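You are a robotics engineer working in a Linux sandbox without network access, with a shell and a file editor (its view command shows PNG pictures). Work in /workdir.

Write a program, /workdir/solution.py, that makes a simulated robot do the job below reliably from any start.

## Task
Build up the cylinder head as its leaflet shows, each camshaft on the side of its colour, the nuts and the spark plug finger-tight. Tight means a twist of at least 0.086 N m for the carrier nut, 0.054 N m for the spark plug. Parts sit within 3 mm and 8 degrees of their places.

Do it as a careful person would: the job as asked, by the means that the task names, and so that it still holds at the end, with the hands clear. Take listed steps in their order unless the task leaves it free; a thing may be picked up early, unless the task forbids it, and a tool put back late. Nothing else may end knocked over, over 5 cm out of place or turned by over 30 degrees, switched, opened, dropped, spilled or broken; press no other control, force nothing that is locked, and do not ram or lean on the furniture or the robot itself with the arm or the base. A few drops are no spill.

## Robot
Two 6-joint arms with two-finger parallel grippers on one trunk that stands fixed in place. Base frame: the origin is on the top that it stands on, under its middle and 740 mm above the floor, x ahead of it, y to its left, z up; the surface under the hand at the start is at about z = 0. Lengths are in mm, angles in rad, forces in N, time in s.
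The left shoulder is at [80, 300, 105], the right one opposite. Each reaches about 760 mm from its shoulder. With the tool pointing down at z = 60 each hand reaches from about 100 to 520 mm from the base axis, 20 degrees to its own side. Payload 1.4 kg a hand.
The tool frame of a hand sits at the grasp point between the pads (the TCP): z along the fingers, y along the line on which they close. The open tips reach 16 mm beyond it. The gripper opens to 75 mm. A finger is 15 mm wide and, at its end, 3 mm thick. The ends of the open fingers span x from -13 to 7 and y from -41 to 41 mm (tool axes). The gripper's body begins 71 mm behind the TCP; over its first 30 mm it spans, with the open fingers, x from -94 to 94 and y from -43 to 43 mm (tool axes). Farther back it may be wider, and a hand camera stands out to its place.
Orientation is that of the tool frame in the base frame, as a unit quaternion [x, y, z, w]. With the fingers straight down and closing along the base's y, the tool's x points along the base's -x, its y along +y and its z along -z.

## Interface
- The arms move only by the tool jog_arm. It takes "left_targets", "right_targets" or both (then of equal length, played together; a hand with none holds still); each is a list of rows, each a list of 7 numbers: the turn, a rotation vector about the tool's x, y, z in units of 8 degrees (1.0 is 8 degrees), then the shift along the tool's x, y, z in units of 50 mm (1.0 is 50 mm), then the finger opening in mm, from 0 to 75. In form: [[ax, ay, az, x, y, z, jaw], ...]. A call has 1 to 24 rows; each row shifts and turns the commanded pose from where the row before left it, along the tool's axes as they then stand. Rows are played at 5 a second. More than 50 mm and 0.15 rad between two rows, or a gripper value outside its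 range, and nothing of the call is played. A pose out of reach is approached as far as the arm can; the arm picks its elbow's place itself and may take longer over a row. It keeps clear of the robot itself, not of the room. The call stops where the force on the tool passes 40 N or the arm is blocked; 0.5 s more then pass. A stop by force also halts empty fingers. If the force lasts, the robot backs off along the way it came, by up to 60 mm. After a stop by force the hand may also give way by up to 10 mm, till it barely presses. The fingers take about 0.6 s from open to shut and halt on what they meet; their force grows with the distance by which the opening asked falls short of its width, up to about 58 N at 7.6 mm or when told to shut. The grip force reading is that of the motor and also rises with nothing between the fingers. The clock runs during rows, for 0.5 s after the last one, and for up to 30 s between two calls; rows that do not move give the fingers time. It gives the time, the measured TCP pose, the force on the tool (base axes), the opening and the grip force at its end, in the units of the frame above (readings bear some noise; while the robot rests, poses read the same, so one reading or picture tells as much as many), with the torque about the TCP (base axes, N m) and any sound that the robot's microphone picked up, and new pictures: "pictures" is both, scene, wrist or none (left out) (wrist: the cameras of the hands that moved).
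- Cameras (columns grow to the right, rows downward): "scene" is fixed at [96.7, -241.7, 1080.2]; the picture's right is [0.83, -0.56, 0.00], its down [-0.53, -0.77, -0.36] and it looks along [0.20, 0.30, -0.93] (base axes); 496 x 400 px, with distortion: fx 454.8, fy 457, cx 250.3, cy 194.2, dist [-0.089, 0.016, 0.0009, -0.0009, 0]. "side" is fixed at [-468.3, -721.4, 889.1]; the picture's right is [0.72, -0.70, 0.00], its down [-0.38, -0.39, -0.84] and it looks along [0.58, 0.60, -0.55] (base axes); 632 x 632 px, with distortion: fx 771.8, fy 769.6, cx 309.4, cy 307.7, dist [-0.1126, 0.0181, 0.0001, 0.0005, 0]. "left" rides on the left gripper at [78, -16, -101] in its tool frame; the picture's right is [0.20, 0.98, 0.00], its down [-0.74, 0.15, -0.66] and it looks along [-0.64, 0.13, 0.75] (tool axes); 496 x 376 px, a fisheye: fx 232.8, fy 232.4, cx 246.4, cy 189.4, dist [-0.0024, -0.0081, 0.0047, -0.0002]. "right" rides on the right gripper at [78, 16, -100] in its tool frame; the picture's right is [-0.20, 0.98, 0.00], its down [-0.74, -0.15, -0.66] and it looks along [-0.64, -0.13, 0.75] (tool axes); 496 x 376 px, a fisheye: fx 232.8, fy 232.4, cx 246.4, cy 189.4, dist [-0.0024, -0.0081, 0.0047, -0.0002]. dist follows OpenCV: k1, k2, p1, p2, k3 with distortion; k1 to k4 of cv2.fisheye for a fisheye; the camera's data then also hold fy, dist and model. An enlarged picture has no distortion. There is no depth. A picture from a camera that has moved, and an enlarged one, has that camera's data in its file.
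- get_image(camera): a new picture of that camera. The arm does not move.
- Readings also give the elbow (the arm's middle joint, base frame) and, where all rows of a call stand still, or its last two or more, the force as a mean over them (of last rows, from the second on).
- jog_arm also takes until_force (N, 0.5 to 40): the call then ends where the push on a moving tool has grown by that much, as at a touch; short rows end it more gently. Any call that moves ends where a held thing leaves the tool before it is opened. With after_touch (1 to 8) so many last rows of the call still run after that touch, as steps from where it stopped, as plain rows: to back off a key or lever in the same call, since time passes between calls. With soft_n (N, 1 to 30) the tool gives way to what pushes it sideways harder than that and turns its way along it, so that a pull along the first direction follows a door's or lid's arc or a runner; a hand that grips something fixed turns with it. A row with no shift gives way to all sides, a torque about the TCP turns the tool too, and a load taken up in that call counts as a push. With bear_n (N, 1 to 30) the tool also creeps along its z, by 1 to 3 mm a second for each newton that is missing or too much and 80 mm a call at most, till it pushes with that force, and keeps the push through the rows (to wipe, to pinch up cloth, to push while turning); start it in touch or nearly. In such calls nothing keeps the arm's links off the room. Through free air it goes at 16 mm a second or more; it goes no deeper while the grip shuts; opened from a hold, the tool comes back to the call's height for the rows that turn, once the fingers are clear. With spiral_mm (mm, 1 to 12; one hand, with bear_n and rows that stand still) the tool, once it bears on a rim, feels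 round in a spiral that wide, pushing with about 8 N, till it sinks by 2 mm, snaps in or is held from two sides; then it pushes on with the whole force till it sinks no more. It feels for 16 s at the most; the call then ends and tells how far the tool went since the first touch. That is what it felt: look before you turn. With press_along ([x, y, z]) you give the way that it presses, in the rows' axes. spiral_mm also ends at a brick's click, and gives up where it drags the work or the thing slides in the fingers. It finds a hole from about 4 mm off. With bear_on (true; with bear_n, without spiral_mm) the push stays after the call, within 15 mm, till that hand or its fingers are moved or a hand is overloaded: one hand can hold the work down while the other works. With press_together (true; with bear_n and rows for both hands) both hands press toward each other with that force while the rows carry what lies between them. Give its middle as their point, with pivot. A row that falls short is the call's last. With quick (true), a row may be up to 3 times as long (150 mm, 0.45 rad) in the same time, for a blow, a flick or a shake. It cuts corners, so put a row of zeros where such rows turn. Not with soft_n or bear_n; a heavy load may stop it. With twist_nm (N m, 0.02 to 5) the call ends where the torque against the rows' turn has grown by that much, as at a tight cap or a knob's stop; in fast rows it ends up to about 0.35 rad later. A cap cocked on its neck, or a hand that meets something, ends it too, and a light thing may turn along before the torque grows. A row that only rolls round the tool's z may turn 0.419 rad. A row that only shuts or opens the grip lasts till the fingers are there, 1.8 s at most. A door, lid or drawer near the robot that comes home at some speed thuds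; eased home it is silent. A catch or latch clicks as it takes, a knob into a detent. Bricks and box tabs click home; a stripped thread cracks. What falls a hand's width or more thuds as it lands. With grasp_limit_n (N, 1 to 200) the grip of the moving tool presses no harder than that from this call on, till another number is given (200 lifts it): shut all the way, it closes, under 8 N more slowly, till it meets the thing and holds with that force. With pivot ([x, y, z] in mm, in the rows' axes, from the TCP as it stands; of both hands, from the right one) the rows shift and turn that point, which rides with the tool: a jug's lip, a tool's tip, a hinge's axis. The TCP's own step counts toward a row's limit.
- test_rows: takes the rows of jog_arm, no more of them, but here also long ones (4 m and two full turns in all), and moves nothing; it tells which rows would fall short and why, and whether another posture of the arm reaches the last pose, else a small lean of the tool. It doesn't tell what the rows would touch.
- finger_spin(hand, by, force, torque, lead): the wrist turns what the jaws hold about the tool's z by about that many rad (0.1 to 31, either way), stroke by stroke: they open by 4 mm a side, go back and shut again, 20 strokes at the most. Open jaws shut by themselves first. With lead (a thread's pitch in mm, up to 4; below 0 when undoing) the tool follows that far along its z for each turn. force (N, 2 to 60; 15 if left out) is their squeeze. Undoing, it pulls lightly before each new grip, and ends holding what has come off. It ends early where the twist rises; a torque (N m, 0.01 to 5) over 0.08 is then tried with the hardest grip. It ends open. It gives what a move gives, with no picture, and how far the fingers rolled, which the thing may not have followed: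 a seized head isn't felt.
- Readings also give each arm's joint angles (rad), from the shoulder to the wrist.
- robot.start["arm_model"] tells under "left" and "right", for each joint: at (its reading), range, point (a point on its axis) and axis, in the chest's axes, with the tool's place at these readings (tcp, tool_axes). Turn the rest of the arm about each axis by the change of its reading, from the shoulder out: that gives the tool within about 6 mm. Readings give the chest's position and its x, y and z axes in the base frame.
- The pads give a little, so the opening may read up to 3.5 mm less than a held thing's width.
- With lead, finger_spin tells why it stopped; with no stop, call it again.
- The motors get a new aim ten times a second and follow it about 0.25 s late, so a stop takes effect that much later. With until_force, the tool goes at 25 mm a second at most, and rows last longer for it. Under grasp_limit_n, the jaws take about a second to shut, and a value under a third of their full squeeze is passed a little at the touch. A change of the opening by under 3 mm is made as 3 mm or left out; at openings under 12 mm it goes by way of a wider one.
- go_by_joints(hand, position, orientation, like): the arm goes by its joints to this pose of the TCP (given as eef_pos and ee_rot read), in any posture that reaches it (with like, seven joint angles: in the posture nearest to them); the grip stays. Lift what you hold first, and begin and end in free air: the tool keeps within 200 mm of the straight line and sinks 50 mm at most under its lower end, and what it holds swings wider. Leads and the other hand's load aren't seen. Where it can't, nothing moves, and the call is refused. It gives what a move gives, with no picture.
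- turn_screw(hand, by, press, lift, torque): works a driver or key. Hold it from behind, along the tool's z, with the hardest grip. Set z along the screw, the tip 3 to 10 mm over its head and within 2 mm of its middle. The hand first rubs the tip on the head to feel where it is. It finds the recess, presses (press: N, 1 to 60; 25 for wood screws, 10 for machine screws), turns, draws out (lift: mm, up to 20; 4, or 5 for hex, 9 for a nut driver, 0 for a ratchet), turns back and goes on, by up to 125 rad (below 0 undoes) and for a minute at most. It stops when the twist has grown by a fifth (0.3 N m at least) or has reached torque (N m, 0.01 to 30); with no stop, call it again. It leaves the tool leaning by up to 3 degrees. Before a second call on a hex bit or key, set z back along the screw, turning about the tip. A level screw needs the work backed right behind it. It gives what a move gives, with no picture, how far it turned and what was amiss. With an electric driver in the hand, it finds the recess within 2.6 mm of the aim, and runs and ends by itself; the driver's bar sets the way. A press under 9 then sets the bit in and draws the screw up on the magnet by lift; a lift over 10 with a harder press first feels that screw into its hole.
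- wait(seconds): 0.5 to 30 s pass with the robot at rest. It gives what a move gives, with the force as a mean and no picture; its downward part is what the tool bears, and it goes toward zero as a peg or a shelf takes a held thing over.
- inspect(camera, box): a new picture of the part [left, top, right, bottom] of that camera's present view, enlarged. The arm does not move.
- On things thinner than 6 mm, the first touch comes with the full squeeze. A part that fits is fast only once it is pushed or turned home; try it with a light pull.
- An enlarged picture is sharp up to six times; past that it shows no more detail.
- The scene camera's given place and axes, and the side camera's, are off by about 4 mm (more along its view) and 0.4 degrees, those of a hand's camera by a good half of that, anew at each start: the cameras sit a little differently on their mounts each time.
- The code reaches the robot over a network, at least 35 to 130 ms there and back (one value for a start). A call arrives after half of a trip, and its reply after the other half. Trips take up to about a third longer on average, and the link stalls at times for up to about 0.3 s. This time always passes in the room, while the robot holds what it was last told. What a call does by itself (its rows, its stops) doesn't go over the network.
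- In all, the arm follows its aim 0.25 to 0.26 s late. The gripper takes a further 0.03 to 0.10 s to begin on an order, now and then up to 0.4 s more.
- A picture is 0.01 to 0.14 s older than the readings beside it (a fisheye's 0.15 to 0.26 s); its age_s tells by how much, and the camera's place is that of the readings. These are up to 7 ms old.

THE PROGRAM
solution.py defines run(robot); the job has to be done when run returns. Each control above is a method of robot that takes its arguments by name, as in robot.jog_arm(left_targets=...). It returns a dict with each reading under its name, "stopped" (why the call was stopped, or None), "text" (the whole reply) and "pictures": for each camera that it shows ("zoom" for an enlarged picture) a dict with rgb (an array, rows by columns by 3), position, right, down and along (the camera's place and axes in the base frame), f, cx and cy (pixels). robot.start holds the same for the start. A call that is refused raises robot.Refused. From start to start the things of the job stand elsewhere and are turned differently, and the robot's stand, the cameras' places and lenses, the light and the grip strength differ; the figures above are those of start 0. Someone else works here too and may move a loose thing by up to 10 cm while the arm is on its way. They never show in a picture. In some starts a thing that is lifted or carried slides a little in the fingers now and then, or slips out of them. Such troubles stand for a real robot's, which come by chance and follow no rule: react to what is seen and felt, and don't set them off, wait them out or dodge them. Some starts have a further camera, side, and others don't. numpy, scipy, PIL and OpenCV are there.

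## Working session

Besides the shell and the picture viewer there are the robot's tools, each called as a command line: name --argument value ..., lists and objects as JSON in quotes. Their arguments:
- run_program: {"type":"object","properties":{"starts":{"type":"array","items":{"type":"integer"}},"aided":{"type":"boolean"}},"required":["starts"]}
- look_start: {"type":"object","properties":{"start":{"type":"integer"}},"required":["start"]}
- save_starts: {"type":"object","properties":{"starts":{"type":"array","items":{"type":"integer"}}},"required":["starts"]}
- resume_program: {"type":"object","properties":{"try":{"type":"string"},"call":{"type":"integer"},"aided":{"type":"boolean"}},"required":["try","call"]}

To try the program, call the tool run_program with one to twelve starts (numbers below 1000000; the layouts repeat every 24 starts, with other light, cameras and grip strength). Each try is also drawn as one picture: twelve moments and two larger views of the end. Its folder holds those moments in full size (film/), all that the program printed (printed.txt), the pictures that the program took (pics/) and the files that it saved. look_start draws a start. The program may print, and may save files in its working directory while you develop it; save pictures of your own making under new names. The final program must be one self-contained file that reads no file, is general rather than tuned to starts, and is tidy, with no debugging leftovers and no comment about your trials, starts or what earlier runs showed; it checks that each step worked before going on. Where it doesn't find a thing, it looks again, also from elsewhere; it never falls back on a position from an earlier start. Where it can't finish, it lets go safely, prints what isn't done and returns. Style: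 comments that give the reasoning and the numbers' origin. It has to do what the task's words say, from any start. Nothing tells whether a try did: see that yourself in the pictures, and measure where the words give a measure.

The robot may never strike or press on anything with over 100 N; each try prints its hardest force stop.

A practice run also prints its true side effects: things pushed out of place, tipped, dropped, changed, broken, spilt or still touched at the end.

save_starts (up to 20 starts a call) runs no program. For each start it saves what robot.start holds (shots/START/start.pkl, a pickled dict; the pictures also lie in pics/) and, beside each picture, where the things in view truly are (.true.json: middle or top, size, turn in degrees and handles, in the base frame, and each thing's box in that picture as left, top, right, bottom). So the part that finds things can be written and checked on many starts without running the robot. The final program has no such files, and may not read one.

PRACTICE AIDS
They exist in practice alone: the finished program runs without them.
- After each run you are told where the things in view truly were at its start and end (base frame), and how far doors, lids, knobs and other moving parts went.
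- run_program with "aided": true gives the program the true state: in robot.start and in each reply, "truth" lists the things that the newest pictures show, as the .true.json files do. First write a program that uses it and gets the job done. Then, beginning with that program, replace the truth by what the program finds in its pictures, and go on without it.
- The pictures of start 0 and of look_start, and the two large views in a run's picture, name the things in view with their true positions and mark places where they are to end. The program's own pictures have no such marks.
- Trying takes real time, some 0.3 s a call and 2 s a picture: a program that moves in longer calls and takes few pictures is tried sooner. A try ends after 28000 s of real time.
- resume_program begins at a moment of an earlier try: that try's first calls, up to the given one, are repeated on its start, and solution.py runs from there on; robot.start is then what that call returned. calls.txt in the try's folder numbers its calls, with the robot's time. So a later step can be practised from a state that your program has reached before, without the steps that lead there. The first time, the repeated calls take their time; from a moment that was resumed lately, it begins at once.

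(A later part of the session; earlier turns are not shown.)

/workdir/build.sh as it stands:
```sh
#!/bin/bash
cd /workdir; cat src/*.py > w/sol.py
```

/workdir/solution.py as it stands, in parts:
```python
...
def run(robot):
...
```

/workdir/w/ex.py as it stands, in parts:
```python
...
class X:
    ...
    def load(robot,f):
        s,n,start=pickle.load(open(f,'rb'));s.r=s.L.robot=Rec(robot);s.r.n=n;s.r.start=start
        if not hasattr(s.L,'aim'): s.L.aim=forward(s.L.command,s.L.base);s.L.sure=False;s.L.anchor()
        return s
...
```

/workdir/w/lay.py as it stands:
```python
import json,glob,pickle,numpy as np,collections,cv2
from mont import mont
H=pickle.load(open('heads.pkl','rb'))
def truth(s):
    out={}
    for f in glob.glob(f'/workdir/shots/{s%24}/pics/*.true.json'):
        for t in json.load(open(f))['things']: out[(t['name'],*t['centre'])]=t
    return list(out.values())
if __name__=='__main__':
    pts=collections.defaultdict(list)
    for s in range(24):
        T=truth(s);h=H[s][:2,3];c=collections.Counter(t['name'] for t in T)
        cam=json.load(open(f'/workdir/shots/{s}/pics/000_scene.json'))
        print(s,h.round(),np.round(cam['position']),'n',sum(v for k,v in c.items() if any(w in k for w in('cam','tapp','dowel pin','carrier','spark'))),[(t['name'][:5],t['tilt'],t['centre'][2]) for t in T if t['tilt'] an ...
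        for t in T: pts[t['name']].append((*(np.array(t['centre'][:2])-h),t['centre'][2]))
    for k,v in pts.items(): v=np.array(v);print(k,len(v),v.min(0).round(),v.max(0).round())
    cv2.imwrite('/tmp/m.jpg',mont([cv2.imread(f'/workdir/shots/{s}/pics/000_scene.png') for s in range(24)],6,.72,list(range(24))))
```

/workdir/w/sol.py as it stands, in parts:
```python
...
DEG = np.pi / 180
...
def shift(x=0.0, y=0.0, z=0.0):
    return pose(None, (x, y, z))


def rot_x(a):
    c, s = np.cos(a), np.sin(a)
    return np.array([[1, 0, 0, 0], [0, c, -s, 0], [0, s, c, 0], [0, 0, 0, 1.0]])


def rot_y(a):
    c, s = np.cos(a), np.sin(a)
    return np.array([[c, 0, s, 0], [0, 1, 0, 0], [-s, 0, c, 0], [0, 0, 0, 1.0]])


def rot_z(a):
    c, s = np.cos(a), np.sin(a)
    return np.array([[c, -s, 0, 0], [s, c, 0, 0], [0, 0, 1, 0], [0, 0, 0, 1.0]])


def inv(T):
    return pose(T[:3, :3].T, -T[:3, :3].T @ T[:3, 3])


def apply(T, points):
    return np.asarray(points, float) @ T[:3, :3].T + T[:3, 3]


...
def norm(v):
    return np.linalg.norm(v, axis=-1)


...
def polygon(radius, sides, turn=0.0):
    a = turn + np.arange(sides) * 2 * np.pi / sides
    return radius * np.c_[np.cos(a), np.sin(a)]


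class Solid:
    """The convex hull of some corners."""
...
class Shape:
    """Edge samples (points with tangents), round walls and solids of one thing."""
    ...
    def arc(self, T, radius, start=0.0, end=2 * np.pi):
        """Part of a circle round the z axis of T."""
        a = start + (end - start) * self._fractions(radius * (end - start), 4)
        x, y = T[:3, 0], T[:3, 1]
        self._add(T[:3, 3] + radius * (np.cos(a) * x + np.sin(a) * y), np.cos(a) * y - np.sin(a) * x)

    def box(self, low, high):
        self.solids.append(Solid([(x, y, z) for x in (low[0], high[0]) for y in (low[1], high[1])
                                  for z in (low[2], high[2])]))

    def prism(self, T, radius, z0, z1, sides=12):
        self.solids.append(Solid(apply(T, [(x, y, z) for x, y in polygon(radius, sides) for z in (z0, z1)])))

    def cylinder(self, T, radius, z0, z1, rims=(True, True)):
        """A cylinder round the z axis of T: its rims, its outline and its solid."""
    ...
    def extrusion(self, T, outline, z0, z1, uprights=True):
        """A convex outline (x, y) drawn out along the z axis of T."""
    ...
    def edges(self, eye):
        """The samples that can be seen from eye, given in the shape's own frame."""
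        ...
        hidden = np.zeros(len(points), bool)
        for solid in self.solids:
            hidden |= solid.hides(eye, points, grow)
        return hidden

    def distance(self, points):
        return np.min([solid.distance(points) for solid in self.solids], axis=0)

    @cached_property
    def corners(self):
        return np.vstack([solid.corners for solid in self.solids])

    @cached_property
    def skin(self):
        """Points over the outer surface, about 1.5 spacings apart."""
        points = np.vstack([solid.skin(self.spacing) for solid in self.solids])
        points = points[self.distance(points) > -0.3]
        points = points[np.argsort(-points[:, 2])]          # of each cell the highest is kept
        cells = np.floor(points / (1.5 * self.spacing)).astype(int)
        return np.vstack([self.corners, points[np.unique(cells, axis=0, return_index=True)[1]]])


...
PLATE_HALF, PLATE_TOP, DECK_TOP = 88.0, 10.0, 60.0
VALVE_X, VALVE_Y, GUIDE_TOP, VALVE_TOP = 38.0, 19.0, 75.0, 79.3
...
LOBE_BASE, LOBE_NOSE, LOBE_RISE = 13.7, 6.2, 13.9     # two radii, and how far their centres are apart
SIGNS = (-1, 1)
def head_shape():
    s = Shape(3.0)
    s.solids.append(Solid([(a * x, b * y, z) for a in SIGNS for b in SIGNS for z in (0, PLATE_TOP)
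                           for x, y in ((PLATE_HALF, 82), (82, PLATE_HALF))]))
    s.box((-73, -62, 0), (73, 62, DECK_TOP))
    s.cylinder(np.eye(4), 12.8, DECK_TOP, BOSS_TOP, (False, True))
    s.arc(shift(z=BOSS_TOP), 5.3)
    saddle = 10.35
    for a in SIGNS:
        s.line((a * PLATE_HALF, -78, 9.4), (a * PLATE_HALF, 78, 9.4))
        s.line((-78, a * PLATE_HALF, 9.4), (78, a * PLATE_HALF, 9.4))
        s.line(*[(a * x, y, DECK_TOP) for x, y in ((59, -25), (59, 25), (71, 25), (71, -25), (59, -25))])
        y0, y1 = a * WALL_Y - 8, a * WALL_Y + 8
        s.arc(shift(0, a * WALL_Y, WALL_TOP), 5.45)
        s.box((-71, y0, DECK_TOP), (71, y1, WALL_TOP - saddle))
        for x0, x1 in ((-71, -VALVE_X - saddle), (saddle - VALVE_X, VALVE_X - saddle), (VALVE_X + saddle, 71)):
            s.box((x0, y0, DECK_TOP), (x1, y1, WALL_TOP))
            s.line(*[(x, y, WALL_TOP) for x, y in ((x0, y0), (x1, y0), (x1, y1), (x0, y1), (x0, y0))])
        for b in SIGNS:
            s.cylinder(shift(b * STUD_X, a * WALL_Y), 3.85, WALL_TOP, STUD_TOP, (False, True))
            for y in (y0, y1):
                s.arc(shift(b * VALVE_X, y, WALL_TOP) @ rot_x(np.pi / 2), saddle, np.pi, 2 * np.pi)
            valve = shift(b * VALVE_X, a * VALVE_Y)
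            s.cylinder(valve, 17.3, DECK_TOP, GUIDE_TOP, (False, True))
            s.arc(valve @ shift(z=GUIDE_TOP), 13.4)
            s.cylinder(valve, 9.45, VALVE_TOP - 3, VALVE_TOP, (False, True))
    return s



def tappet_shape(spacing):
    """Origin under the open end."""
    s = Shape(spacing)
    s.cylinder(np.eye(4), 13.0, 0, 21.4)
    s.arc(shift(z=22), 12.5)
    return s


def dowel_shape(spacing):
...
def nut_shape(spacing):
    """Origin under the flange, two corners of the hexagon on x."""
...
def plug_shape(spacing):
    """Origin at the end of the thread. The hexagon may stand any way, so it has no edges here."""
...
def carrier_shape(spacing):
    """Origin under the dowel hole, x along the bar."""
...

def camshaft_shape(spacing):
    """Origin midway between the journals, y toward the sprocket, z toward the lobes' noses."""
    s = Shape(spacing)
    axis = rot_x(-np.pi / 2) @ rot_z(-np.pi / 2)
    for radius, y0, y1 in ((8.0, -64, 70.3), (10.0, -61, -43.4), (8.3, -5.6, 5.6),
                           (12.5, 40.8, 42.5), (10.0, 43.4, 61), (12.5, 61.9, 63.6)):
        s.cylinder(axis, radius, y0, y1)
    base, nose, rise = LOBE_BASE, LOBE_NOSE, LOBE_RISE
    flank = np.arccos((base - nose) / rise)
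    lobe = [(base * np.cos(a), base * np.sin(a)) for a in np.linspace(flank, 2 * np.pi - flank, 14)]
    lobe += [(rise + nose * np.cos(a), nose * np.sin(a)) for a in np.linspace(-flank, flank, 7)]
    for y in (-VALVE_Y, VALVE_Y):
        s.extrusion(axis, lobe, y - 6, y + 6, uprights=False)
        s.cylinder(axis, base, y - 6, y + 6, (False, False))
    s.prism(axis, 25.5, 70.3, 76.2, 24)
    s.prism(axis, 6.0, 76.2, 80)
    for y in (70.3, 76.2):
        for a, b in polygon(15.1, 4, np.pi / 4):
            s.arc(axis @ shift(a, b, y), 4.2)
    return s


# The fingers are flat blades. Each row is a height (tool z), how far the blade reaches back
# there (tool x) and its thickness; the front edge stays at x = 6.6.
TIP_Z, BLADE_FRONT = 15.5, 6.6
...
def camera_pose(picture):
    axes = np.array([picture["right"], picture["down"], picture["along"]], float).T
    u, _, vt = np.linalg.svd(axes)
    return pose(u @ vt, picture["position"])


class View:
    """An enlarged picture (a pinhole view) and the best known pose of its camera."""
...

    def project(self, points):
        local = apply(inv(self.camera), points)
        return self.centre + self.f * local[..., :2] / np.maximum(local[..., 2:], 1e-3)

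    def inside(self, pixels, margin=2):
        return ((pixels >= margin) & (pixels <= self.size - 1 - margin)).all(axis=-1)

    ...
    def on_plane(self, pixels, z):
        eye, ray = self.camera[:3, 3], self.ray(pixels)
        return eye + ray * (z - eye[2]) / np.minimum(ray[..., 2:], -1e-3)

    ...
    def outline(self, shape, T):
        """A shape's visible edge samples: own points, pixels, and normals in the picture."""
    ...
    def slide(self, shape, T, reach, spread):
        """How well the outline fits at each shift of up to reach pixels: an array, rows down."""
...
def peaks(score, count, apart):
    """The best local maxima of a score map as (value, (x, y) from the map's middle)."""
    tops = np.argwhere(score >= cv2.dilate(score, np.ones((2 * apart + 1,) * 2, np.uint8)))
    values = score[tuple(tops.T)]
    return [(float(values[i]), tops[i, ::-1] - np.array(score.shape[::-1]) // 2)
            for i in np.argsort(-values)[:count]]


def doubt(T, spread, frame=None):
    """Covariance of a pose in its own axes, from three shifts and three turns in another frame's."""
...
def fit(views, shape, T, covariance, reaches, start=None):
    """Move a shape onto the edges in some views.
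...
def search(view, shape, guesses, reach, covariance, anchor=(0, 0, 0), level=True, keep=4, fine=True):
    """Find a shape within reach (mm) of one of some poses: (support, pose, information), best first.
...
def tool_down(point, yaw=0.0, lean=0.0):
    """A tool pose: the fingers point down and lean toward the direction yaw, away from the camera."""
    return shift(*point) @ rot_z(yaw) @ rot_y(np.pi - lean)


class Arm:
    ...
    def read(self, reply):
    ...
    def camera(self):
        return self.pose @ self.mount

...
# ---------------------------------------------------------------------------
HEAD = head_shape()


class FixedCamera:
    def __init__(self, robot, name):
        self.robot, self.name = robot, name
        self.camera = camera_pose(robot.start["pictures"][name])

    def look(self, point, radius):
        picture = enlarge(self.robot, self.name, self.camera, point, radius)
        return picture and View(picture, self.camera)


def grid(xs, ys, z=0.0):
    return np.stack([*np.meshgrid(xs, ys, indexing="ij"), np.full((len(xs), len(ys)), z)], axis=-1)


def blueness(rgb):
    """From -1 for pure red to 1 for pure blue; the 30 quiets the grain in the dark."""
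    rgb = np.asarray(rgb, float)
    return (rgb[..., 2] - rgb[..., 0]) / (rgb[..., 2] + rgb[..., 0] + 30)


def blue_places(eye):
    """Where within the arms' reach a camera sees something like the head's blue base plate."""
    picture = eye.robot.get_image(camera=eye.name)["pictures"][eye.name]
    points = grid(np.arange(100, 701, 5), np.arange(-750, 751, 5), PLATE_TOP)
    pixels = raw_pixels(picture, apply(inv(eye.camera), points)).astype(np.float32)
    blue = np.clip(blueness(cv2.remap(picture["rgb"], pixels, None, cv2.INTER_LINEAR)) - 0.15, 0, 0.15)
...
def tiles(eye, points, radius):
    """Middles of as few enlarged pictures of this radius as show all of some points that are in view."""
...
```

```bash
cd /workdir && python3 - <<'E'
s=open('src/25_models.py').read()
a=s.index('def camshaft_shape');b=s.index('# The fingers are flat blades')
s=s[:a]+'''def camshaft_shape(spacing, any_roll=False):
    """Origin midway between the journals, y toward the sprocket, z toward the lobes' noses.

    With any_roll it has only those edges that stay as it rolls about its axis.
    """
    s = Shape(spacing)
    axis = rot_x(-np.pi / 2) @ rot_z(-np.pi / 2)
    for radius, y0, y1 in ((8.0, -64, 70.3), (10.0, -61, -43.4), (8.3, -5.6, 5.6),
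                           (12.5, 40.8, 42.5), (10.0, 43.4, 61), (12.5, 61.9, 63.6)):
        s.cylinder(axis, radius, y0, y1)
    base, nose, rise = LOBE_BASE, LOBE_NOSE, LOBE_RISE
    flank = np.arccos((base - nose) / rise)
    lobe = [(base * np.cos(a), base * np.sin(a)) for a in np.linspace(flank, 2 * np.pi - flank, 14)]
    lobe += [(rise + nose * np.cos(a), nose * np.sin(a)) for a in np.linspace(-flank, flank, 7)]
    for y in (-VALVE_Y, VALVE_Y):
        s.cylinder(axis, base, y - 6, y + 6, (any_roll, any_roll))
        if not any_roll:
            s.extrusion(axis, lobe, y - 6, y + 6, uprights=False)
    s.prism(axis, 6.0, 76.2, 80)
    if any_roll:
        s.cylinder(axis, 24.0, 70.3, 76.2)
        return s
    s.prism(axis, 25.5, 70.3, 76.2, 24)
    for y in (70.3, 76.2):
        for a, b in polygon(15.1, 4, np.pi / 4):
            s.arc(axis @ shift(a, b, y), 4.2)
    return s


def rectangle(half_x, half_y):
    return [(-half_x, -half_y), (half_x, -half_y), (half_x, half_y), (-half_x, half_y)]


def rack_shape(spacing):
    """The camshafts' rest: a plate with four V-blocks."""
    s = Shape(spacing)
    s.extrusion(np.eye(4), rectangle(66, 66), 0, 6, uprights=False)
    for a, b, c in itertools.product(SIGNS, repeat=3):
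        s.extrusion(shift(a * 42, b * 52) @ rot_x(np.pi / 2),
                    [(0, 6), (c * 17, 6), (c * 17, 31), (c * 11, 31), (0, 19.5)], -6, 6)
    return s


def stand_shape(spacing):
    """The spark plug's stand: two plates with three bosses."""
    s = Shape(spacing)
    s.extrusion(np.eye(4), rectangle(56, 19), 0, 6, uprights=False)
    s.extrusion(np.eye(4), rectangle(52, 15), 6, 11, uprights=False)
    for x in (-38, 0, 38):
        s.cylinder(shift(x), 11.6, 11, 23, (False, True))
        s.arc(shift(x, 0, 23), 5.4)
    return s


'''+s[b:]
s=s.replace("    return s\n\n\n\ndef tappet_shape","    return s\n\n\ndef tappet_shape")
open('src/25_models.py','w').write(s)

s=open('src/30_view.py').read()
s=s.replace('''    def project(self, points):''','''    @cached_property
    def halved(self):
        half = self.size // 2
        cx, cy = (self.centre - 0.5) / 2
        rgb = cv2.resize(self.rgb[:2 * half[1], :2 * half[0]], half, interpolation=cv2.INTER_AREA)
        return View({"rgb": rgb, "f": self.f / 2, "cx": cx, "cy": cy}, self.camera, self.screens)

    def project(self, points):''')
open('src/30_view.py','w').write(s)
E
cat > src/55_kinds.py <<'E'


# ---------------------------------------------------------------------------
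# The kinds of parts: how each can lie, how it can be held, how it is seated.
# ---------------------------------------------------------------------------
SPINS = [rot_z(k * 15 * DEG) for k in range(24)]
ANY_SPIN = [(0.0, T) for T in SPINS]
# Far off, the fingers have to lean outward; close to the arm's foot, inward.
PITCHES = (0.1, 0.25, 0.4, 0.55, 0.7, 0.85, -0.1, -0.3, -0.45, -0.6, -0.75)
UPSIDE_DOWN, ON_ITS_SIDE = rot_y(np.pi), rot_y(np.pi / 2)


class Grasp:
    """The tool's pose in a part's frame, the width it closes on, and how much less it is liked."""

    def __init__(self, T, width, cost=0.0):
        self.pose, self.width, self.cost = T, width, cost


def pinch(floor, pitch):
    """A pinch across y, the fingers pitched toward x, their lowest corner at the height floor."""
    return tool_down((0, 0, floor + BLADE_FRONT * abs(math.sin(pitch))), 0, pitch) @ shift(z=-TIP_Z)


def upright_grasps(floor, width):
    return [Grasp(pinch(floor, pitch), width, 3 * (pitch - 0.2) ** 2) for pitch in PITCHES]


def camshaft_grasps():
    """Pinches of a lobe, from any side of it and with the camera toward either end."""
    grasps = []
    for roll in np.arange(-15, 15) * 12 * DEG:
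        # The jaws meet the base circle, or on one side the nose.
        nose = -LOBE_RISE * math.sin(roll)
        low, high = min(-LOBE_BASE, nose - LOBE_NOSE), max(LOBE_BASE, nose + LOBE_NOSE)
        floor = -7.0 if high - low < 2 * LOBE_BASE + 0.1 else min(-7.0, LOBE_RISE * math.cos(roll) - 3.5)
        for y, side, pitch in itertools.product((VALVE_Y, -VALVE_Y), SIGNS, (0.0, 0.2, 0.4)):
            T = rot_y(roll) @ shift((low + high) / 2, y) @ rot_z(side * np.pi / 2) @ pinch(floor, pitch)
            # The lobe nearer the sprocket is nearer the centre of mass.
            grasps.append(Grasp(T, high - low, pitch + (y < 0) * 1.5 + (high - low - 2 * LOBE_BASE) / 5))
    return grasps


class Kind:
    """What all parts of a kind share.

    shape and outline are a fine and a quick model; turns leave a part as it was; seatings are
    the (cost, turn) with which it may sit in its seat; entry is how far above that seat it
    first meets the head; thread is (how far it screws down, its pitch).
    """

    def __init__(self, name, count, shape, outline, middle, grasps=(), turns=(np.eye(4),), seatings=(),
                 entry=0.0, thread=None):
        self.name, self.count, self.shape, self.outline = name, count, shape, outline
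        self.middle, self.radius = np.array(middle, float), norm(shape.corners - middle).max()
        self.grasps, self.turns, self.seatings, self.entry, self.thread = grasps, turns, seatings, entry, thread
        self.rests, self.falls = [], []

    def rest(self, turn=np.eye(4), period=0, raised=0.0, fallen=False):
        """Add a way to lie, which looks the same again after period degrees about the vertical."""
        corners = apply(turn, self.shape.corners)
        x, y, _ = apply(turn, self.middle)
        (self.falls if fallen else self.rests).append(
            (shift(-x, -y, raised - corners[:, 2].min()) @ turn, period * DEG))
        return self


TAPPET = Kind("tappet", 4, tappet_shape(1.5), tappet_shape(2.5), (0, 0, 11), upright_grasps(14.0, 26.0),
              SPINS, ANY_SPIN, 17.5).rest()
PLUG = Kind("spark plug", 1, plug_shape(1.5), plug_shape(2.5), (0, 0, 36), upright_grasps(47.0, 10.6),
            SPINS, ANY_SPIN, 10.8, (6.0, 1.0)).rest(raised=11.0)
DOWEL = Kind("dowel", 2, dowel_shape(1.0), dowel_shape(1.5), (0, 0, 12), upright_grasps(13.5, 10.0),
             SPINS, ANY_SPIN, 11.0).rest()
CARRIER = Kind("carrier", 2, carrier_shape(2.0), carrier_shape(4.0), (0, 0, 9), upright_grasps(4.0, 18.0),
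               SPINS[::12], ANY_SPIN[::12], 31.0).rest(period=180)
NUT = Kind("nut", 4, nut_shape(1.0), nut_shape(1.5), (0, 0, 5.5), upright_grasps(3.2, 12.8),
           SPINS[::4], ANY_SPIN, 13.0, (8.1, 1.25)).rest(period=60)
# Rolled over, a camshaft is set in as near to upright as the hand can turn it, and taken again.
CAMSHAFT = Kind("camshaft", 2, camshaft_shape(2.0), camshaft_shape(4.0, any_roll=True), (0, 8, 0), camshaft_grasps(),
                seatings=[(8.0 * (k != 0) + 1.5 * abs(k), rot_y(k * 12 * DEG)) for k in range(-10, 11)], entry=13.0)
CAMSHAFT.rest(rot_x(6.6 * DEG), period=360).rest(period=360, raised=8.5)
RACK = Kind("camshaft rest", 1, rack_shape(3.0), rack_shape(5.0), (0, 0, 10)).rest(period=180)
STAND = Kind("plug stand", 1, stand_shape(2.0), stand_shape(4.0), (0, 0, 12)).rest(period=180)
KINDS = (RACK, CAMSHAFT, CARRIER, STAND, PLUG, TAPPET, NUT, DOWEL)         # the largest first


class Part(Thing):
    def __init__(self, kind, T, support=1.0, colour=None):
        super().__init__(kind.shape, T)
        self.kind, self.support, self.colour = kind, support, colour

    @property
    def middle(self):
        return apply(self.pose, self.kind.middle)
E
cat >> src/60_survey.py <<'E'


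def lying_doubt(T, kind, sideways, height, tilt, turn):
    """Covariance of a part that lies somewhere, turning about its middle."""
    return doubt(T, [sideways, sideways, height, tilt, tilt, turn], shift(*apply(T, kind.middle)))


def sweep(view, kind, rests, head):
    """All places in a view that look like a part of this kind in one of some ways to lie."""
    # Large things are sought in a smaller picture, where fewer headings have to be tried.
    small = view.halved if kind.radius > 30 else view
    eye, found = view.camera[:3, 3], []
    # Within about 5 degrees of a line of sight a thing looks the same, so a template is slid no farther.
    cells = np.ceil(small.size / small.f / (0.3 if kind.radius > 30 else 0.18)).astype(int)
    for cell in itertools.product(*map(range, cells)):
        pixel = (np.array(cell) + 0.5) * small.size / cells
        place = small.on_plane(pixel, 0)
        if not on_bench(head, place, -norm(small.on_plane(pixel + 0.5 * small.size / cells, 0) - place)):
            continue
        scale = small.scale(place)
        spread = int(np.clip(round(scale * (3.0 if kind.radius > 30 else 0.8)), 1, 3))
        guesses = [shift(*small.on_plane(pixel, apply(T, kind.middle)[2])[:2]) @ rot_z(a) @ T for T, period in rests
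                   for a in np.linspace(0, period, 1 + int(period * kind.radius * scale / (3 * spread)), endpoint=False)]
        scores = np.array([small.slide(kind.outline, T, int((small.size / cells).max() / 2) + 2, spread) for T in guesses])
        for value, offset in peaks(scores.max(axis=0), 4, int(6 * scale) + 1):
            if value > 0.17:
                x, y = offset + scores.shape[1] // 2
                found.append((value, guesses[np.argmax(scores[:, y, x])], pixel + offset))
    parts, tried = [], []
    for value, T, pixel in sorted(found, key=lambda f: -f[0])[:2 * kind.count + 6]:
        middle = apply(T, kind.middle)
        place = small.on_plane(pixel, middle[2] + PLATE_TOP)
        if kind.radius > 30 or np.abs(apply(inv(head), place)[:2]).max() > PLATE_HALF:
            place = small.on_plane(pixel, middle[2])
        if not on_bench(head, place) or any(norm(place - other) < 6 for other in tried):
            continue
        tried.append(place)
        T = shift(*(place - middle)) @ T
        loose = (4.0, 0.06) if kind is CAMSHAFT else (0.1, 0.002)
        T, _ = fit([view], kind.outline, T, lying_doubt(T, kind, 4, *loose, 0.15),
                   (4, 3, 2, 1.5, 1) if kind.radius > 30 else (1.5, 1, 0.7))
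        support, count = view.support(kind.outline, T, 0.6)
        share = count / len(kind.outline.edges(apply(inv(T), eye))[0])
        parts.append(Part(kind, T, support))
        parts[-1].value, parts[-1].share = value, share
    return parts
E
python3 - <<'E'
s=open('/workdir/src/60_survey.py').read()
s=s.replace('''HEAD = head_shape()

''','''HEAD = head_shape()
# The head is bolted to its bench, so the bench's fittings are given in the head's frame: the
# bench top, the gearbox kit's mat, and the feet of the two leaflets, which lean back by 30 degrees.
BENCH_LOW, BENCH_HIGH = np.array([-400, -460]), np.array([330, 315])
MAT = (-158, -900), (128, -313)
LEAFLETS = ((198, -230), (360, 205)), ((198, -900), (360, -375))


def on_bench(head, point, margin=0.0):
    """Whether a point is over the free bench top or the head's plate, at least margin inside."""
    xy = apply(inv(head), point)[:2]
    taken = (MAT, *LEAFLETS, ((-68, -60), (68, 60)))
    return (np.minimum(xy - BENCH_LOW, BENCH_HIGH - xy).min() > margin
            and all(np.maximum(low - xy, xy - high).max() > margin for low, high in taken))


def bench_shape():
    s = Shape(10.0)
    for (x0, y0), (x1, y1) in LEAFLETS:
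        s.solids.append(Solid([(x, y, z) for y in (y0, y1) for x, z in ((x0, 0), (x1 - 7, 270), (x1, 0))]))
    s.box((*MAT[0], 0), (*MAT[1], 55))
    s.box((-60, -640, 0), (60, -480, 200))        # the gearbox shaft that stands on the mat
    return s


BENCH = bench_shape()

''')
open('/workdir/src/60_survey.py','w').write(s)
E
./build.sh; cd w; cat > dettest.py <<'E'
import sys,pickle,glob,time,re
from sol import *
from lay import truth
NAMES={'tappet':'bucket tappet','spark plug':'spark plug','dowel':'dowel pin','carrier':'cam carrier','nut':'carrier nut','camshaft':'camshaft'}
np.set_printoptions(precision=2,suppress=True,linewidth=170)
res={k.name:([],[]) for k in KINDS};tm={k.name:0 for k in KINDS}
for f in sorted(glob.glob('../runs/02[45]*/tiles.pkl')):
    s=int(re.search(r'start(\d+)',f)[1]);head,pics=pickle.load(open(f,'rb'));T=truth(s);best={}
    for p in pics:
        v=View(p,camera_pose(p),[(HEAD,head),(BENCH,head)])
        for k in KINDS:
            t0=time.time();ps=sweep(v,k,k.rests,head);tm[k.name]+=time.time()-t0
            for q in ps:
                m=[t for t in T if NAMES.get(k.name,'?') in t['name'] and (k is not CAMSHAFT or 'rest' not in t['name']) and norm(np.array(t['centre'][:2])-q.middle[:2])<25]
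                if m: key=(k.name,*m[0]['centre']);best[key]=max(best.get(key,(0,)),(round(q.support,2),round(q.value,2),round(q.share,2)))
                else: res[k.name][1].append((round(q.support,2),round(q.value,2),round(q.share,2),s,*apply(inv(head),q.middle).round().astype(int).tolist()))
    for key,b in best.items(): res[key[0]][0].append(b)
    print(s,'missed',[(t['name'],t['centre']) for t in T if any(n in t['name'] for n in NAMES.values()) and 'rest' not in t['name'] and not any(tuple(t['centre'])==k[1:] for k in best)])
for k,(a,b) in res.items(): print(k,round(tm[k]/7,1),'s TRUE',sorted(a)[:6],'\n   FALSE',sorted([x for x in b if x[2]>.55])[::-1][:9])
E
python3 dettest.py
```

```text
0 missed []
2 missed [('bucket tappet', [158.0, 535.0, 11.0]), ('dowel pin', [333.0, 407.0, 22.0])]
5 missed [('blue inlet camshaft', [400.0, 419.0, 34.0]), ('dowel pin', [470.0, 318.0, 12.0]), ('spark plug', [459.0, -29.0, 48.0])]
8 missed [('red exhaust camshaft', [142.0, 580.0, 18.0]), ('dowel pin', [414.0, 477.0, 12.0])]
18 missed [('bucket tappet', [95.0, 626.0, 11.0])]
22 missed []
7 missed []
camshaft rest 7.1 s TRUE [] 
   FALSE [(0.76, 0.33, 0.77, 18, 74, 222, 11), (0.73, 0.45, 1.0, 22, 105, 223, 11), (0.72, 0.39, 0.96, 7, 74, 172, 10), (0.71, 0.48, 1.0, 7, 74, 172, 10), (0.71, 0.42, 1.0, 18, 75, 222, 11), (0.71, 0.32, 0.7, 22, 105, 223, 11), (0.7, 0.4, 0.96, 0, 47, 171, 10), (0.69, 0.39, 0.95, 0, 47, 171, 10), (0.68, 0.44, 0.95, 0, 47, 171, 10)]
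camshaft 19.6 s TRUE [(0.23, 0.2, 1.0), (0.45, 0.38, 1.0), (0.52, 0.32, 0.93), (0.54, 0.46, 0.96), (0.57, 0.29, 0.97), (0.57, 0.39, 1.0)] 
   FALSE [(0.43, 0.3, 0.99, 2, -48, 186, 35), (0.41, 0.31, 1.0, 2, -48, 186, 36), (0.33, 0.27, 0.77, 8, 43, 177, 19), (0.32, 0.34, 1.0, 5, -96, 199, 16), (0.31, 0.29, 0.9, 0, 3, 145, 33), (0.3, 0.37, 1.0, 5, -99, 194, 18), (0.3, 0.3, 0.81, 0, 0, 145, 35), (0.3, 0.25, 1.0, 22, 77, -159, 17), (0.29, 0.26, 0.88, 2, 11, -98, 17)]
carrier 3.2 s TRUE [(0.53, 0.3, 1.0), (0.78, 0.39, 1.0), (0.81, 0.45, 0.82), (0.81, 0.55, 1.0), (0.83, 0.35, 0.65), (0.83, 0.5, 0.97)] 
   FALSE [(0.84, 0.29, 0.62, 0, -174, -113, 9), (0.66, 0.31, 0.8, 0, -175, -113, 9), (0.63, 0.3, 0.65, 2, -30, -98, 9), (0.63, 0.29, 0.7, 18, 55, -227, 8), (0.56, 0.46, 1.0, 22, 50, -145, 9), (0.56, 0.29, 0.94, 0, -183, -129, 9), (0.55, 0.55, 1.0, 22, 49, -145, 9), (0.55, 0.37, 1.0, 22, 49, -145, 9), (0.55, 0.33, 0.78, 22, -28, -225, 9)]
plug stand 4.5 s TRUE [] 
   FALSE [(0.91, 0.39, 0.72, 22, 129, -161, 12), (0.84, 0.55, 1.0, 22, 129, -161, 12), (0.82, 0.57, 1.0, 22, 129, -162, 12), (0.72, 0.47, 1.0, 8, 117, -202, 12), (0.7, 0.47, 0.87, 22, 128, -161, 12), (0.67, 0.54, 1.0, 7, 103, -215, 12), (0.67, 0.54, 1.0, 7, 103, -215, 12), (0.65, 0.52, 1.0, 18, 132, -138, 11), (0.65, 0.49, 1.0, 8, 117, -202, 12)]
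spark plug 0.7 s TRUE [(0.6, 0.49, 1.0), (0.61, 0.48, 1.0), (0.61, 0.49, 1.0), (0.62, 0.47, 1.0), (0.63, 0.41, 1.0), (0.71, 0.51, 1.0)] 
   FALSE [(0.77, 0.74, 1.0, 22, -122, -106, 46), (0.77, 0.71, 1.0, 7, -209, -35, 47), (0.75, 0.7, 1.0, 7, -209, -35, 47), (0.75, 0.65, 1.0, 22, -110, -260, 46), (0.73, 0.71, 1.0, 7, -209, -35, 47), (0.71, 0.75, 1.0, 22, -120, -103, 46), (0.71, 0.71, 1.0, 22, -87, -206, 46), (0.71, 0.71, 1.0, 22, -87, -206, 46), (0.7, 0.64, 1.0, 0, -116, -233, 47)]
tappet 1.3 s TRUE [(0.33, 0.23, 1.0), (0.56, 0.35, 1.0), (0.71, 0.39, 1.0), (0.77, 0.5, 0.96), (0.78, 0.56, 1.0), (0.8, 0.42, 1.0)] 
   FALSE [(0.75, 0.49, 1.0, 22, 140, -124, 11), (0.74, 0.42, 1.0, 22, 140, -124, 11), (0.73, 0.35, 0.78, 22, 140, -124, 11), (0.72, 0.4, 1.0, 22, 129, -160, 11), (0.71, 0.42, 1.0, 22, 140, -124, 11), (0.71, 0.37, 0.95, 22, 129, -160, 11), (0.69, 0.51, 1.0, 22, 129, -160, 11), (0.69, 0.38, 1.0, 22, 129, -160, 11), (0.66, 0.44, 1.0, 0, 147, -138, 11)]
nut 2.3 s TRUE [(0.59, 0.5, 1.0), (0.59, 0.51, 1.0), (0.6, 0.5, 1.0), (0.63, 0.48, 1.0), (0.64, 0.51, 1.0), (0.64, 0.51, 1.0)] 
   FALSE [(0.68, 0.44, 1.0, 18, 143, -168, 5), (0.64, 0.42, 1.0, 18, 143, -168, 5), (0.61, 0.39, 1.0, 22, 127, -201, 6), (0.6, 0.42, 1.0, 18, 143, -169, 5), (0.59, 0.37, 1.0, 7, 124, -261, 5), (0.57, 0.39, 1.0, 18, -199, -149, 5), (0.56, 0.41, 1.0, 18, -199, -149, 5), (0.56, 0.39, 1.0, 22, 127, -201, 6), (0.55, 0.4, 1.0, 22, 127, -201, 6)]
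dowel 0.7 s TRUE [(0.81, 0.55, 1.0), (0.85, 0.52, 0.82), (0.87, 0.57, 1.0), (0.87, 0.62, 1.0), (0.9, 0.55, 1.0), (0.9, 0.62, 1.0)] 
   FALSE [(0.94, 0.72, 1.0, 22, -123, -104, 11), (0.92, 0.72, 1.0, 22, -123, -104, 11), (0.92, 0.67, 1.0, 7, -213, -142, 12), (0.91, 0.67, 1.0, 7, -213, -142, 12), (0.89, 0.68, 1.0, 7, -213, -142, 12), (0.89, 0.62, 1.0, 22, -197, -178, 11), (0.88, 0.67, 1.0, 7, -213, -141, 12), (0.88, 0.67, 1.0, 0, -204, -324, 12), (0.88, 0.62, 1.0, 22, -197, -179, 11)]
```

```bash
cd /workdir/w && cat > prof.py <<'E'
import pickle,cProfile,pstats
from sol import *
head,pics=pickle.load(open('../runs/025_start7/tiles.pkl','rb'))
def f():
    for p in pics[:5]:
        v=View(p,camera_pose(p),[(HEAD,head),(BENCH,head)])
        for k in KINDS:
            if k is not CAMSHAFT: sweep(v,k,k.rests,head)
cProfile.run('f()','/tmp/p');pstats.Stats('/tmp/p').sort_stats('cumtime').print_stats(14)
E
python3 prof.py | tail -20 | cut -c1-130; python3 -c "
import numpy; numpy.show_config()" | grep -i -A3 '"blas"' ; env | grep -i thread
```

```text
   Ordered by: cumulative time
   List reduced from 191 to 14 due to restriction <14>

   ncalls  tottime  percall  cumtime  percall filename:lineno(function)
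        1    0.000    0.000   13.584   13.584 {built-in method builtins.exec}
        1    0.001    0.001   13.584   13.584 <string>:1(<module>)
        1    0.003    0.003   13.583   13.583 /workdir/w/prof.py:4(f)
       35    0.044    0.001   13.563    0.388 /workdir/w/sol.py:1263(sweep)
     1108    6.098    0.006    9.486    0.009 /workdir/w/sol.py:533(slide)
     2256    0.091    0.000    5.017    0.002 /workdir/w/sol.py:474(outline)
     7005    0.086    0.000    4.094    0.001 /workdir/w/sol.py:199(hides)
    70790    2.169    0.000    4.002    0.000 /workdir/w/sol.py:122(hides)
     2256    0.024    0.000    3.396    0.002 /workdir/w/sol.py:467(unhidden)
      237    0.132    0.001    3.120    0.013 /workdir/w/sol.py:566(fit)
   177068    2.245    0.000    2.245    0.000 {method 'reduce' of 'numpy.ufunc' objects}
     2493    0.128    0.000    1.348    0.001 /workdir/w/sol.py:183(edges)
    73946    0.035    0.000    0.940    0.000 {method 'max' of 'numpy.ndarray' objects}
     1138    0.255    0.000    0.917    0.001 /workdir/w/sol.py:489(nearest_edges)


    "blas": {
      "name": "scipy-openblas",
      "found": true,
      "version": "0.3.30",
numpy/__config__.py:155: UserWarning: Install `pyyaml` for better output
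  warnings.warn("Install `pyyaml` for better output", stacklevel=1)
```

```bash
cd /workdir; ls; ls src w; wc -l src/*; cat build.sh; cat src/00_head* src/10_geometry* src/20_shape*
```

```text
build.sh
pics
runs
shots
solution.py
src
start0
w
src:
00_head.py
10_geometry.py
20_shape.py
25_models.py
30_view.py
40_arm.py
45_space.py
50_calibrate.py
55_kinds.py
60_survey.py

w:
__pycache__
ba.py
cal1.py
cal2.py
cal3.pkl
cal9.pkl
camfit.py
dbg.py
dettest.py
dev.py
ex.py
fing.py
fingfit.py
fits.py
fr.py
fr2.py
grid.py
headfit.py
headfit2.py
heads.pkl
heads.py
hf.pkl
hf2.pkl
kin0.py
lay.py
m.png
m2.png
m3.png
mont.py
plot.py
plugfit.py
prof.py
rackfit.py
rect.py
scenes0.png
scenes12.png
selfR.npy
sol.py
steps.pkl
t.py
tau.npy
tri.py
viz.py
   10 src/00_head.py
   77 src/10_geometry.py
  133 src/20_shape.py
  188 src/25_models.py
  242 src/30_view.py
  269 src/40_arm.py
  101 src/45_space.py
   38 src/50_calibrate.py
   94 src/55_kinds.py
  149 src/60_survey.py
 1301 total
#!/bin/bash
cd /workdir; cat src/*.py > w/sol.py
"""Build up the cylinder head."""
import itertools
import math
from functools import cached_property, lru_cache

import cv2
import numpy as np
from scipy.optimize import least_squares
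from scipy.spatial import ConvexHull
from scipy.spatial.transform import Rotation

# ---------------------------------------------------------------------------
# Geometry. Poses are 4 x 4 matrices, lengths mm, angles rad.
# ---------------------------------------------------------------------------
DEG = np.pi / 180
EX, EY, EZ = np.eye(3)


def pose(rot=None, pos=(0, 0, 0)):
    T = np.eye(4)
    if rot is not None:
        T[:3, :3] = rot
    T[:3, 3] = pos
    return T


def shift(x=0.0, y=0.0, z=0.0):
    return pose(None, (x, y, z))


def rot_x(a):
    c, s = np.cos(a), np.sin(a)
    return np.array([[1, 0, 0, 0], [0, c, -s, 0], [0, s, c, 0], [0, 0, 0, 1.0]])


def rot_y(a):
    c, s = np.cos(a), np.sin(a)
    return np.array([[c, 0, s, 0], [0, 1, 0, 0], [-s, 0, c, 0], [0, 0, 0, 1.0]])


def rot_z(a):
    c, s = np.cos(a), np.sin(a)
    return np.array([[c, -s, 0, 0], [s, c, 0, 0], [0, 0, 1, 0], [0, 0, 0, 1.0]])


def inv(T):
    return pose(T[:3, :3].T, -T[:3, :3].T @ T[:3, 3])


def apply(T, points):
    return np.asarray(points, float) @ T[:3, :3].T + T[:3, 3]


def from_step(step):
    """Pose of a step given as (shift, rotation vector)."""
    return pose(cv2.Rodrigues(np.array(step[3:], float))[0], step[:3])


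def to_step(T):
    return np.r_[T[:3, 3], Rotation.from_matrix(T[:3, :3]).as_rotvec()]


def norm(v):
    return np.linalg.norm(v, axis=-1)


def unit(v):
    v = np.asarray(v, float)
    return v / (norm(v)[..., None] + 1e-12)


def wrap(a, period=2 * np.pi):
    return (a + period / 2) % period - period / 2


def angle_between(a, b):
    return np.arctan2(norm(np.cross(a, b)), np.dot(a, b))


def turn_onto(a, b):
    """The least turn that takes direction a to direction b."""
    return from_step(np.r_[0, 0, 0, unit(np.cross(a, b)) * angle_between(a, b)])


def heading(T):
    return np.arctan2(T[1, 0], T[0, 0])


# ---------------------------------------------------------------------------
# Shapes: the edges that a camera sees of a thing, and convex solids that
# serve both to hide edges and to keep the hand clear of it.
# ---------------------------------------------------------------------------
def polygon(radius, sides, turn=0.0):
    a = turn + np.arange(sides) * 2 * np.pi / sides
    return radius * np.c_[np.cos(a), np.sin(a)]


class Solid:
    """The convex hull of some corners."""

    def __init__(self, corners):
        self.corners = np.asarray(corners, float)
        hull = ConvexHull(self.corners)
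        planes = np.unique(hull.equations.round(6), axis=0)
        self.normals, self.offsets = planes[:, :3], planes[:, 3]
        self.triangles = self.corners[hull.simplices]
        self.low, self.high = self.corners.min(axis=0), self.corners.max(axis=0)

    def skin(self, spacing):
        """Points all over the surface, no farther apart than spacing."""
        points = []
        for a, b, c in self.triangles:
            n = int(np.ceil(max(norm(b - a), norm(c - a), norm(c - b)) / spacing))
            i, j = np.tril_indices(n + 1)
            points.append(a + np.outer(i / n, b - a) + np.outer(j / n, c - b))
        return np.vstack(points)

    def distance(self, points):
        """How far points lie outside (a lower bound beyond corners); < 0 inside."""
        return (points @ self.normals.T + self.offsets).max(axis=1)

    def hides(self, eye, points, grow):
        """Whether the solid, grown by so much, stands between eye and points."""
        start = self.normals @ eye + self.offsets - grow
        slope = (points - eye) @ self.normals.T
        at = -start / np.where(np.abs(slope) < 1e-9, 1e-9, slope)
        enter = np.where(slope < 0, at, 0).max(axis=1)
        leave = np.where(slope >= 0, at, 1).min(axis=1)
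        return np.maximum(enter, 0) < np.minimum(leave, 1)


class Shape:
    """Edge samples (points with tangents), round walls and solids of one thing."""

    def __init__(self, spacing):
        self.spacing = spacing
        self.points, self.tangents = np.zeros((0, 3)), np.zeros((0, 3))
        self.walls, self.solids = [], []

    def _add(self, points, tangents):
        self.points = np.vstack([self.points, points])
        self.tangents = np.vstack([self.tangents, np.broadcast_to(tangents, points.shape)])

    def _fractions(self, length, least=1):
        n = max(least, int(round(round(length, 0) / self.spacing)))
        return (np.arange(n)[:, None] + 0.5) / n

    def line(self, *corners):
        for a, b in zip(np.array(corners[:-1], float), np.array(corners[1:], float)):
            self._add(a + (b - a) * self._fractions(norm(b - a)), unit(b - a))

    def arc(self, T, radius, start=0.0, end=2 * np.pi):
        """Part of a circle round the z axis of T."""
        a = start + (end - start) * self._fractions(radius * (end - start), 4)
        x, y = T[:3, 0], T[:3, 1]
        self._add(T[:3, 3] + radius * (np.cos(a) * x + np.sin(a) * y), np.cos(a) * y - np.sin(a) * x)

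    def box(self, low, high):
        self.solids.append(Solid([(x, y, z) for x in (low[0], high[0]) for y in (low[1], high[1])
                                  for z in (low[2], high[2])]))

    def prism(self, T, radius, z0, z1, sides=12):
        self.solids.append(Solid(apply(T, [(x, y, z) for x, y in polygon(radius, sides) for z in (z0, z1)])))

    def cylinder(self, T, radius, z0, z1, rims=(True, True)):
        """A cylinder round the z axis of T: its rims, its outline and its solid."""
        for z, shown in zip((z0, z1), rims):
            if shown:
                self.arc(T @ shift(z=z), radius)
        heights = z0 + (z1 - z0) * self._fractions(z1 - z0)
        self.walls.append((T[:3, 3] + heights * T[:3, 2], T[:3, 2], radius))
        self.prism(T, radius, z0, z1, 16)

    def extrusion(self, T, outline, z0, z1, uprights=True):
        """A convex outline (x, y) drawn out along the z axis of T."""
        low, high = (apply(T, [(x, y, z) for x, y in outline]) for z in (z0, z1))
        for rim in (low, high):
            self.line(*rim, rim[0])
        for ends in zip(low, high) if uprights else ():
            self.line(*ends)
        self.solids.append(Solid([*low, *high]))

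    def edges(self, eye):
        """The samples that can be seen from eye, given in the shape's own frame."""
        points, tangents = [self.points], [self.tangents]
        for middles, axis, radius in self.walls:
            out = eye - middles[0]
            out -= axis * (out @ axis)
            if norm(out) > 1.5 * radius:
                c = radius / norm(out)
                across = np.sqrt(1 - c * c) * np.cross(axis, unit(out))
                for side in (-1, 1):
                    points.append(middles + radius * (c * unit(out) + side * across))
                    tangents.append(np.broadcast_to(axis, middles.shape))
        points, tangents = np.vstack(points), np.vstack(tangents)
        seen = ~self.hides(eye, points, -0.25)
        return points[seen], tangents[seen]

    def hides(self, eye, points, grow):
        hidden = np.zeros(len(points), bool)
        for solid in self.solids:
            hidden |= solid.hides(eye, points, grow)
        return hidden

    def distance(self, points):
        return np.min([solid.distance(points) for solid in self.solids], axis=0)

    @cached_property
    def corners(self):
        return np.vstack([solid.corners for solid in self.solids])

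    @cached_property
    def skin(self):
        """Points over the outer surface, about 1.5 spacings apart."""
        points = np.vstack([solid.skin(self.spacing) for solid in self.solids])
        points = points[self.distance(points) > -0.3]
        points = points[np.argsort(-points[:, 2])]          # of each cell the highest is kept
        cells = np.floor(points / (1.5 * self.spacing)).astype(int)
        return np.vstack([self.corners, points[np.unique(cells, axis=0, return_index=True)[1]]])
```

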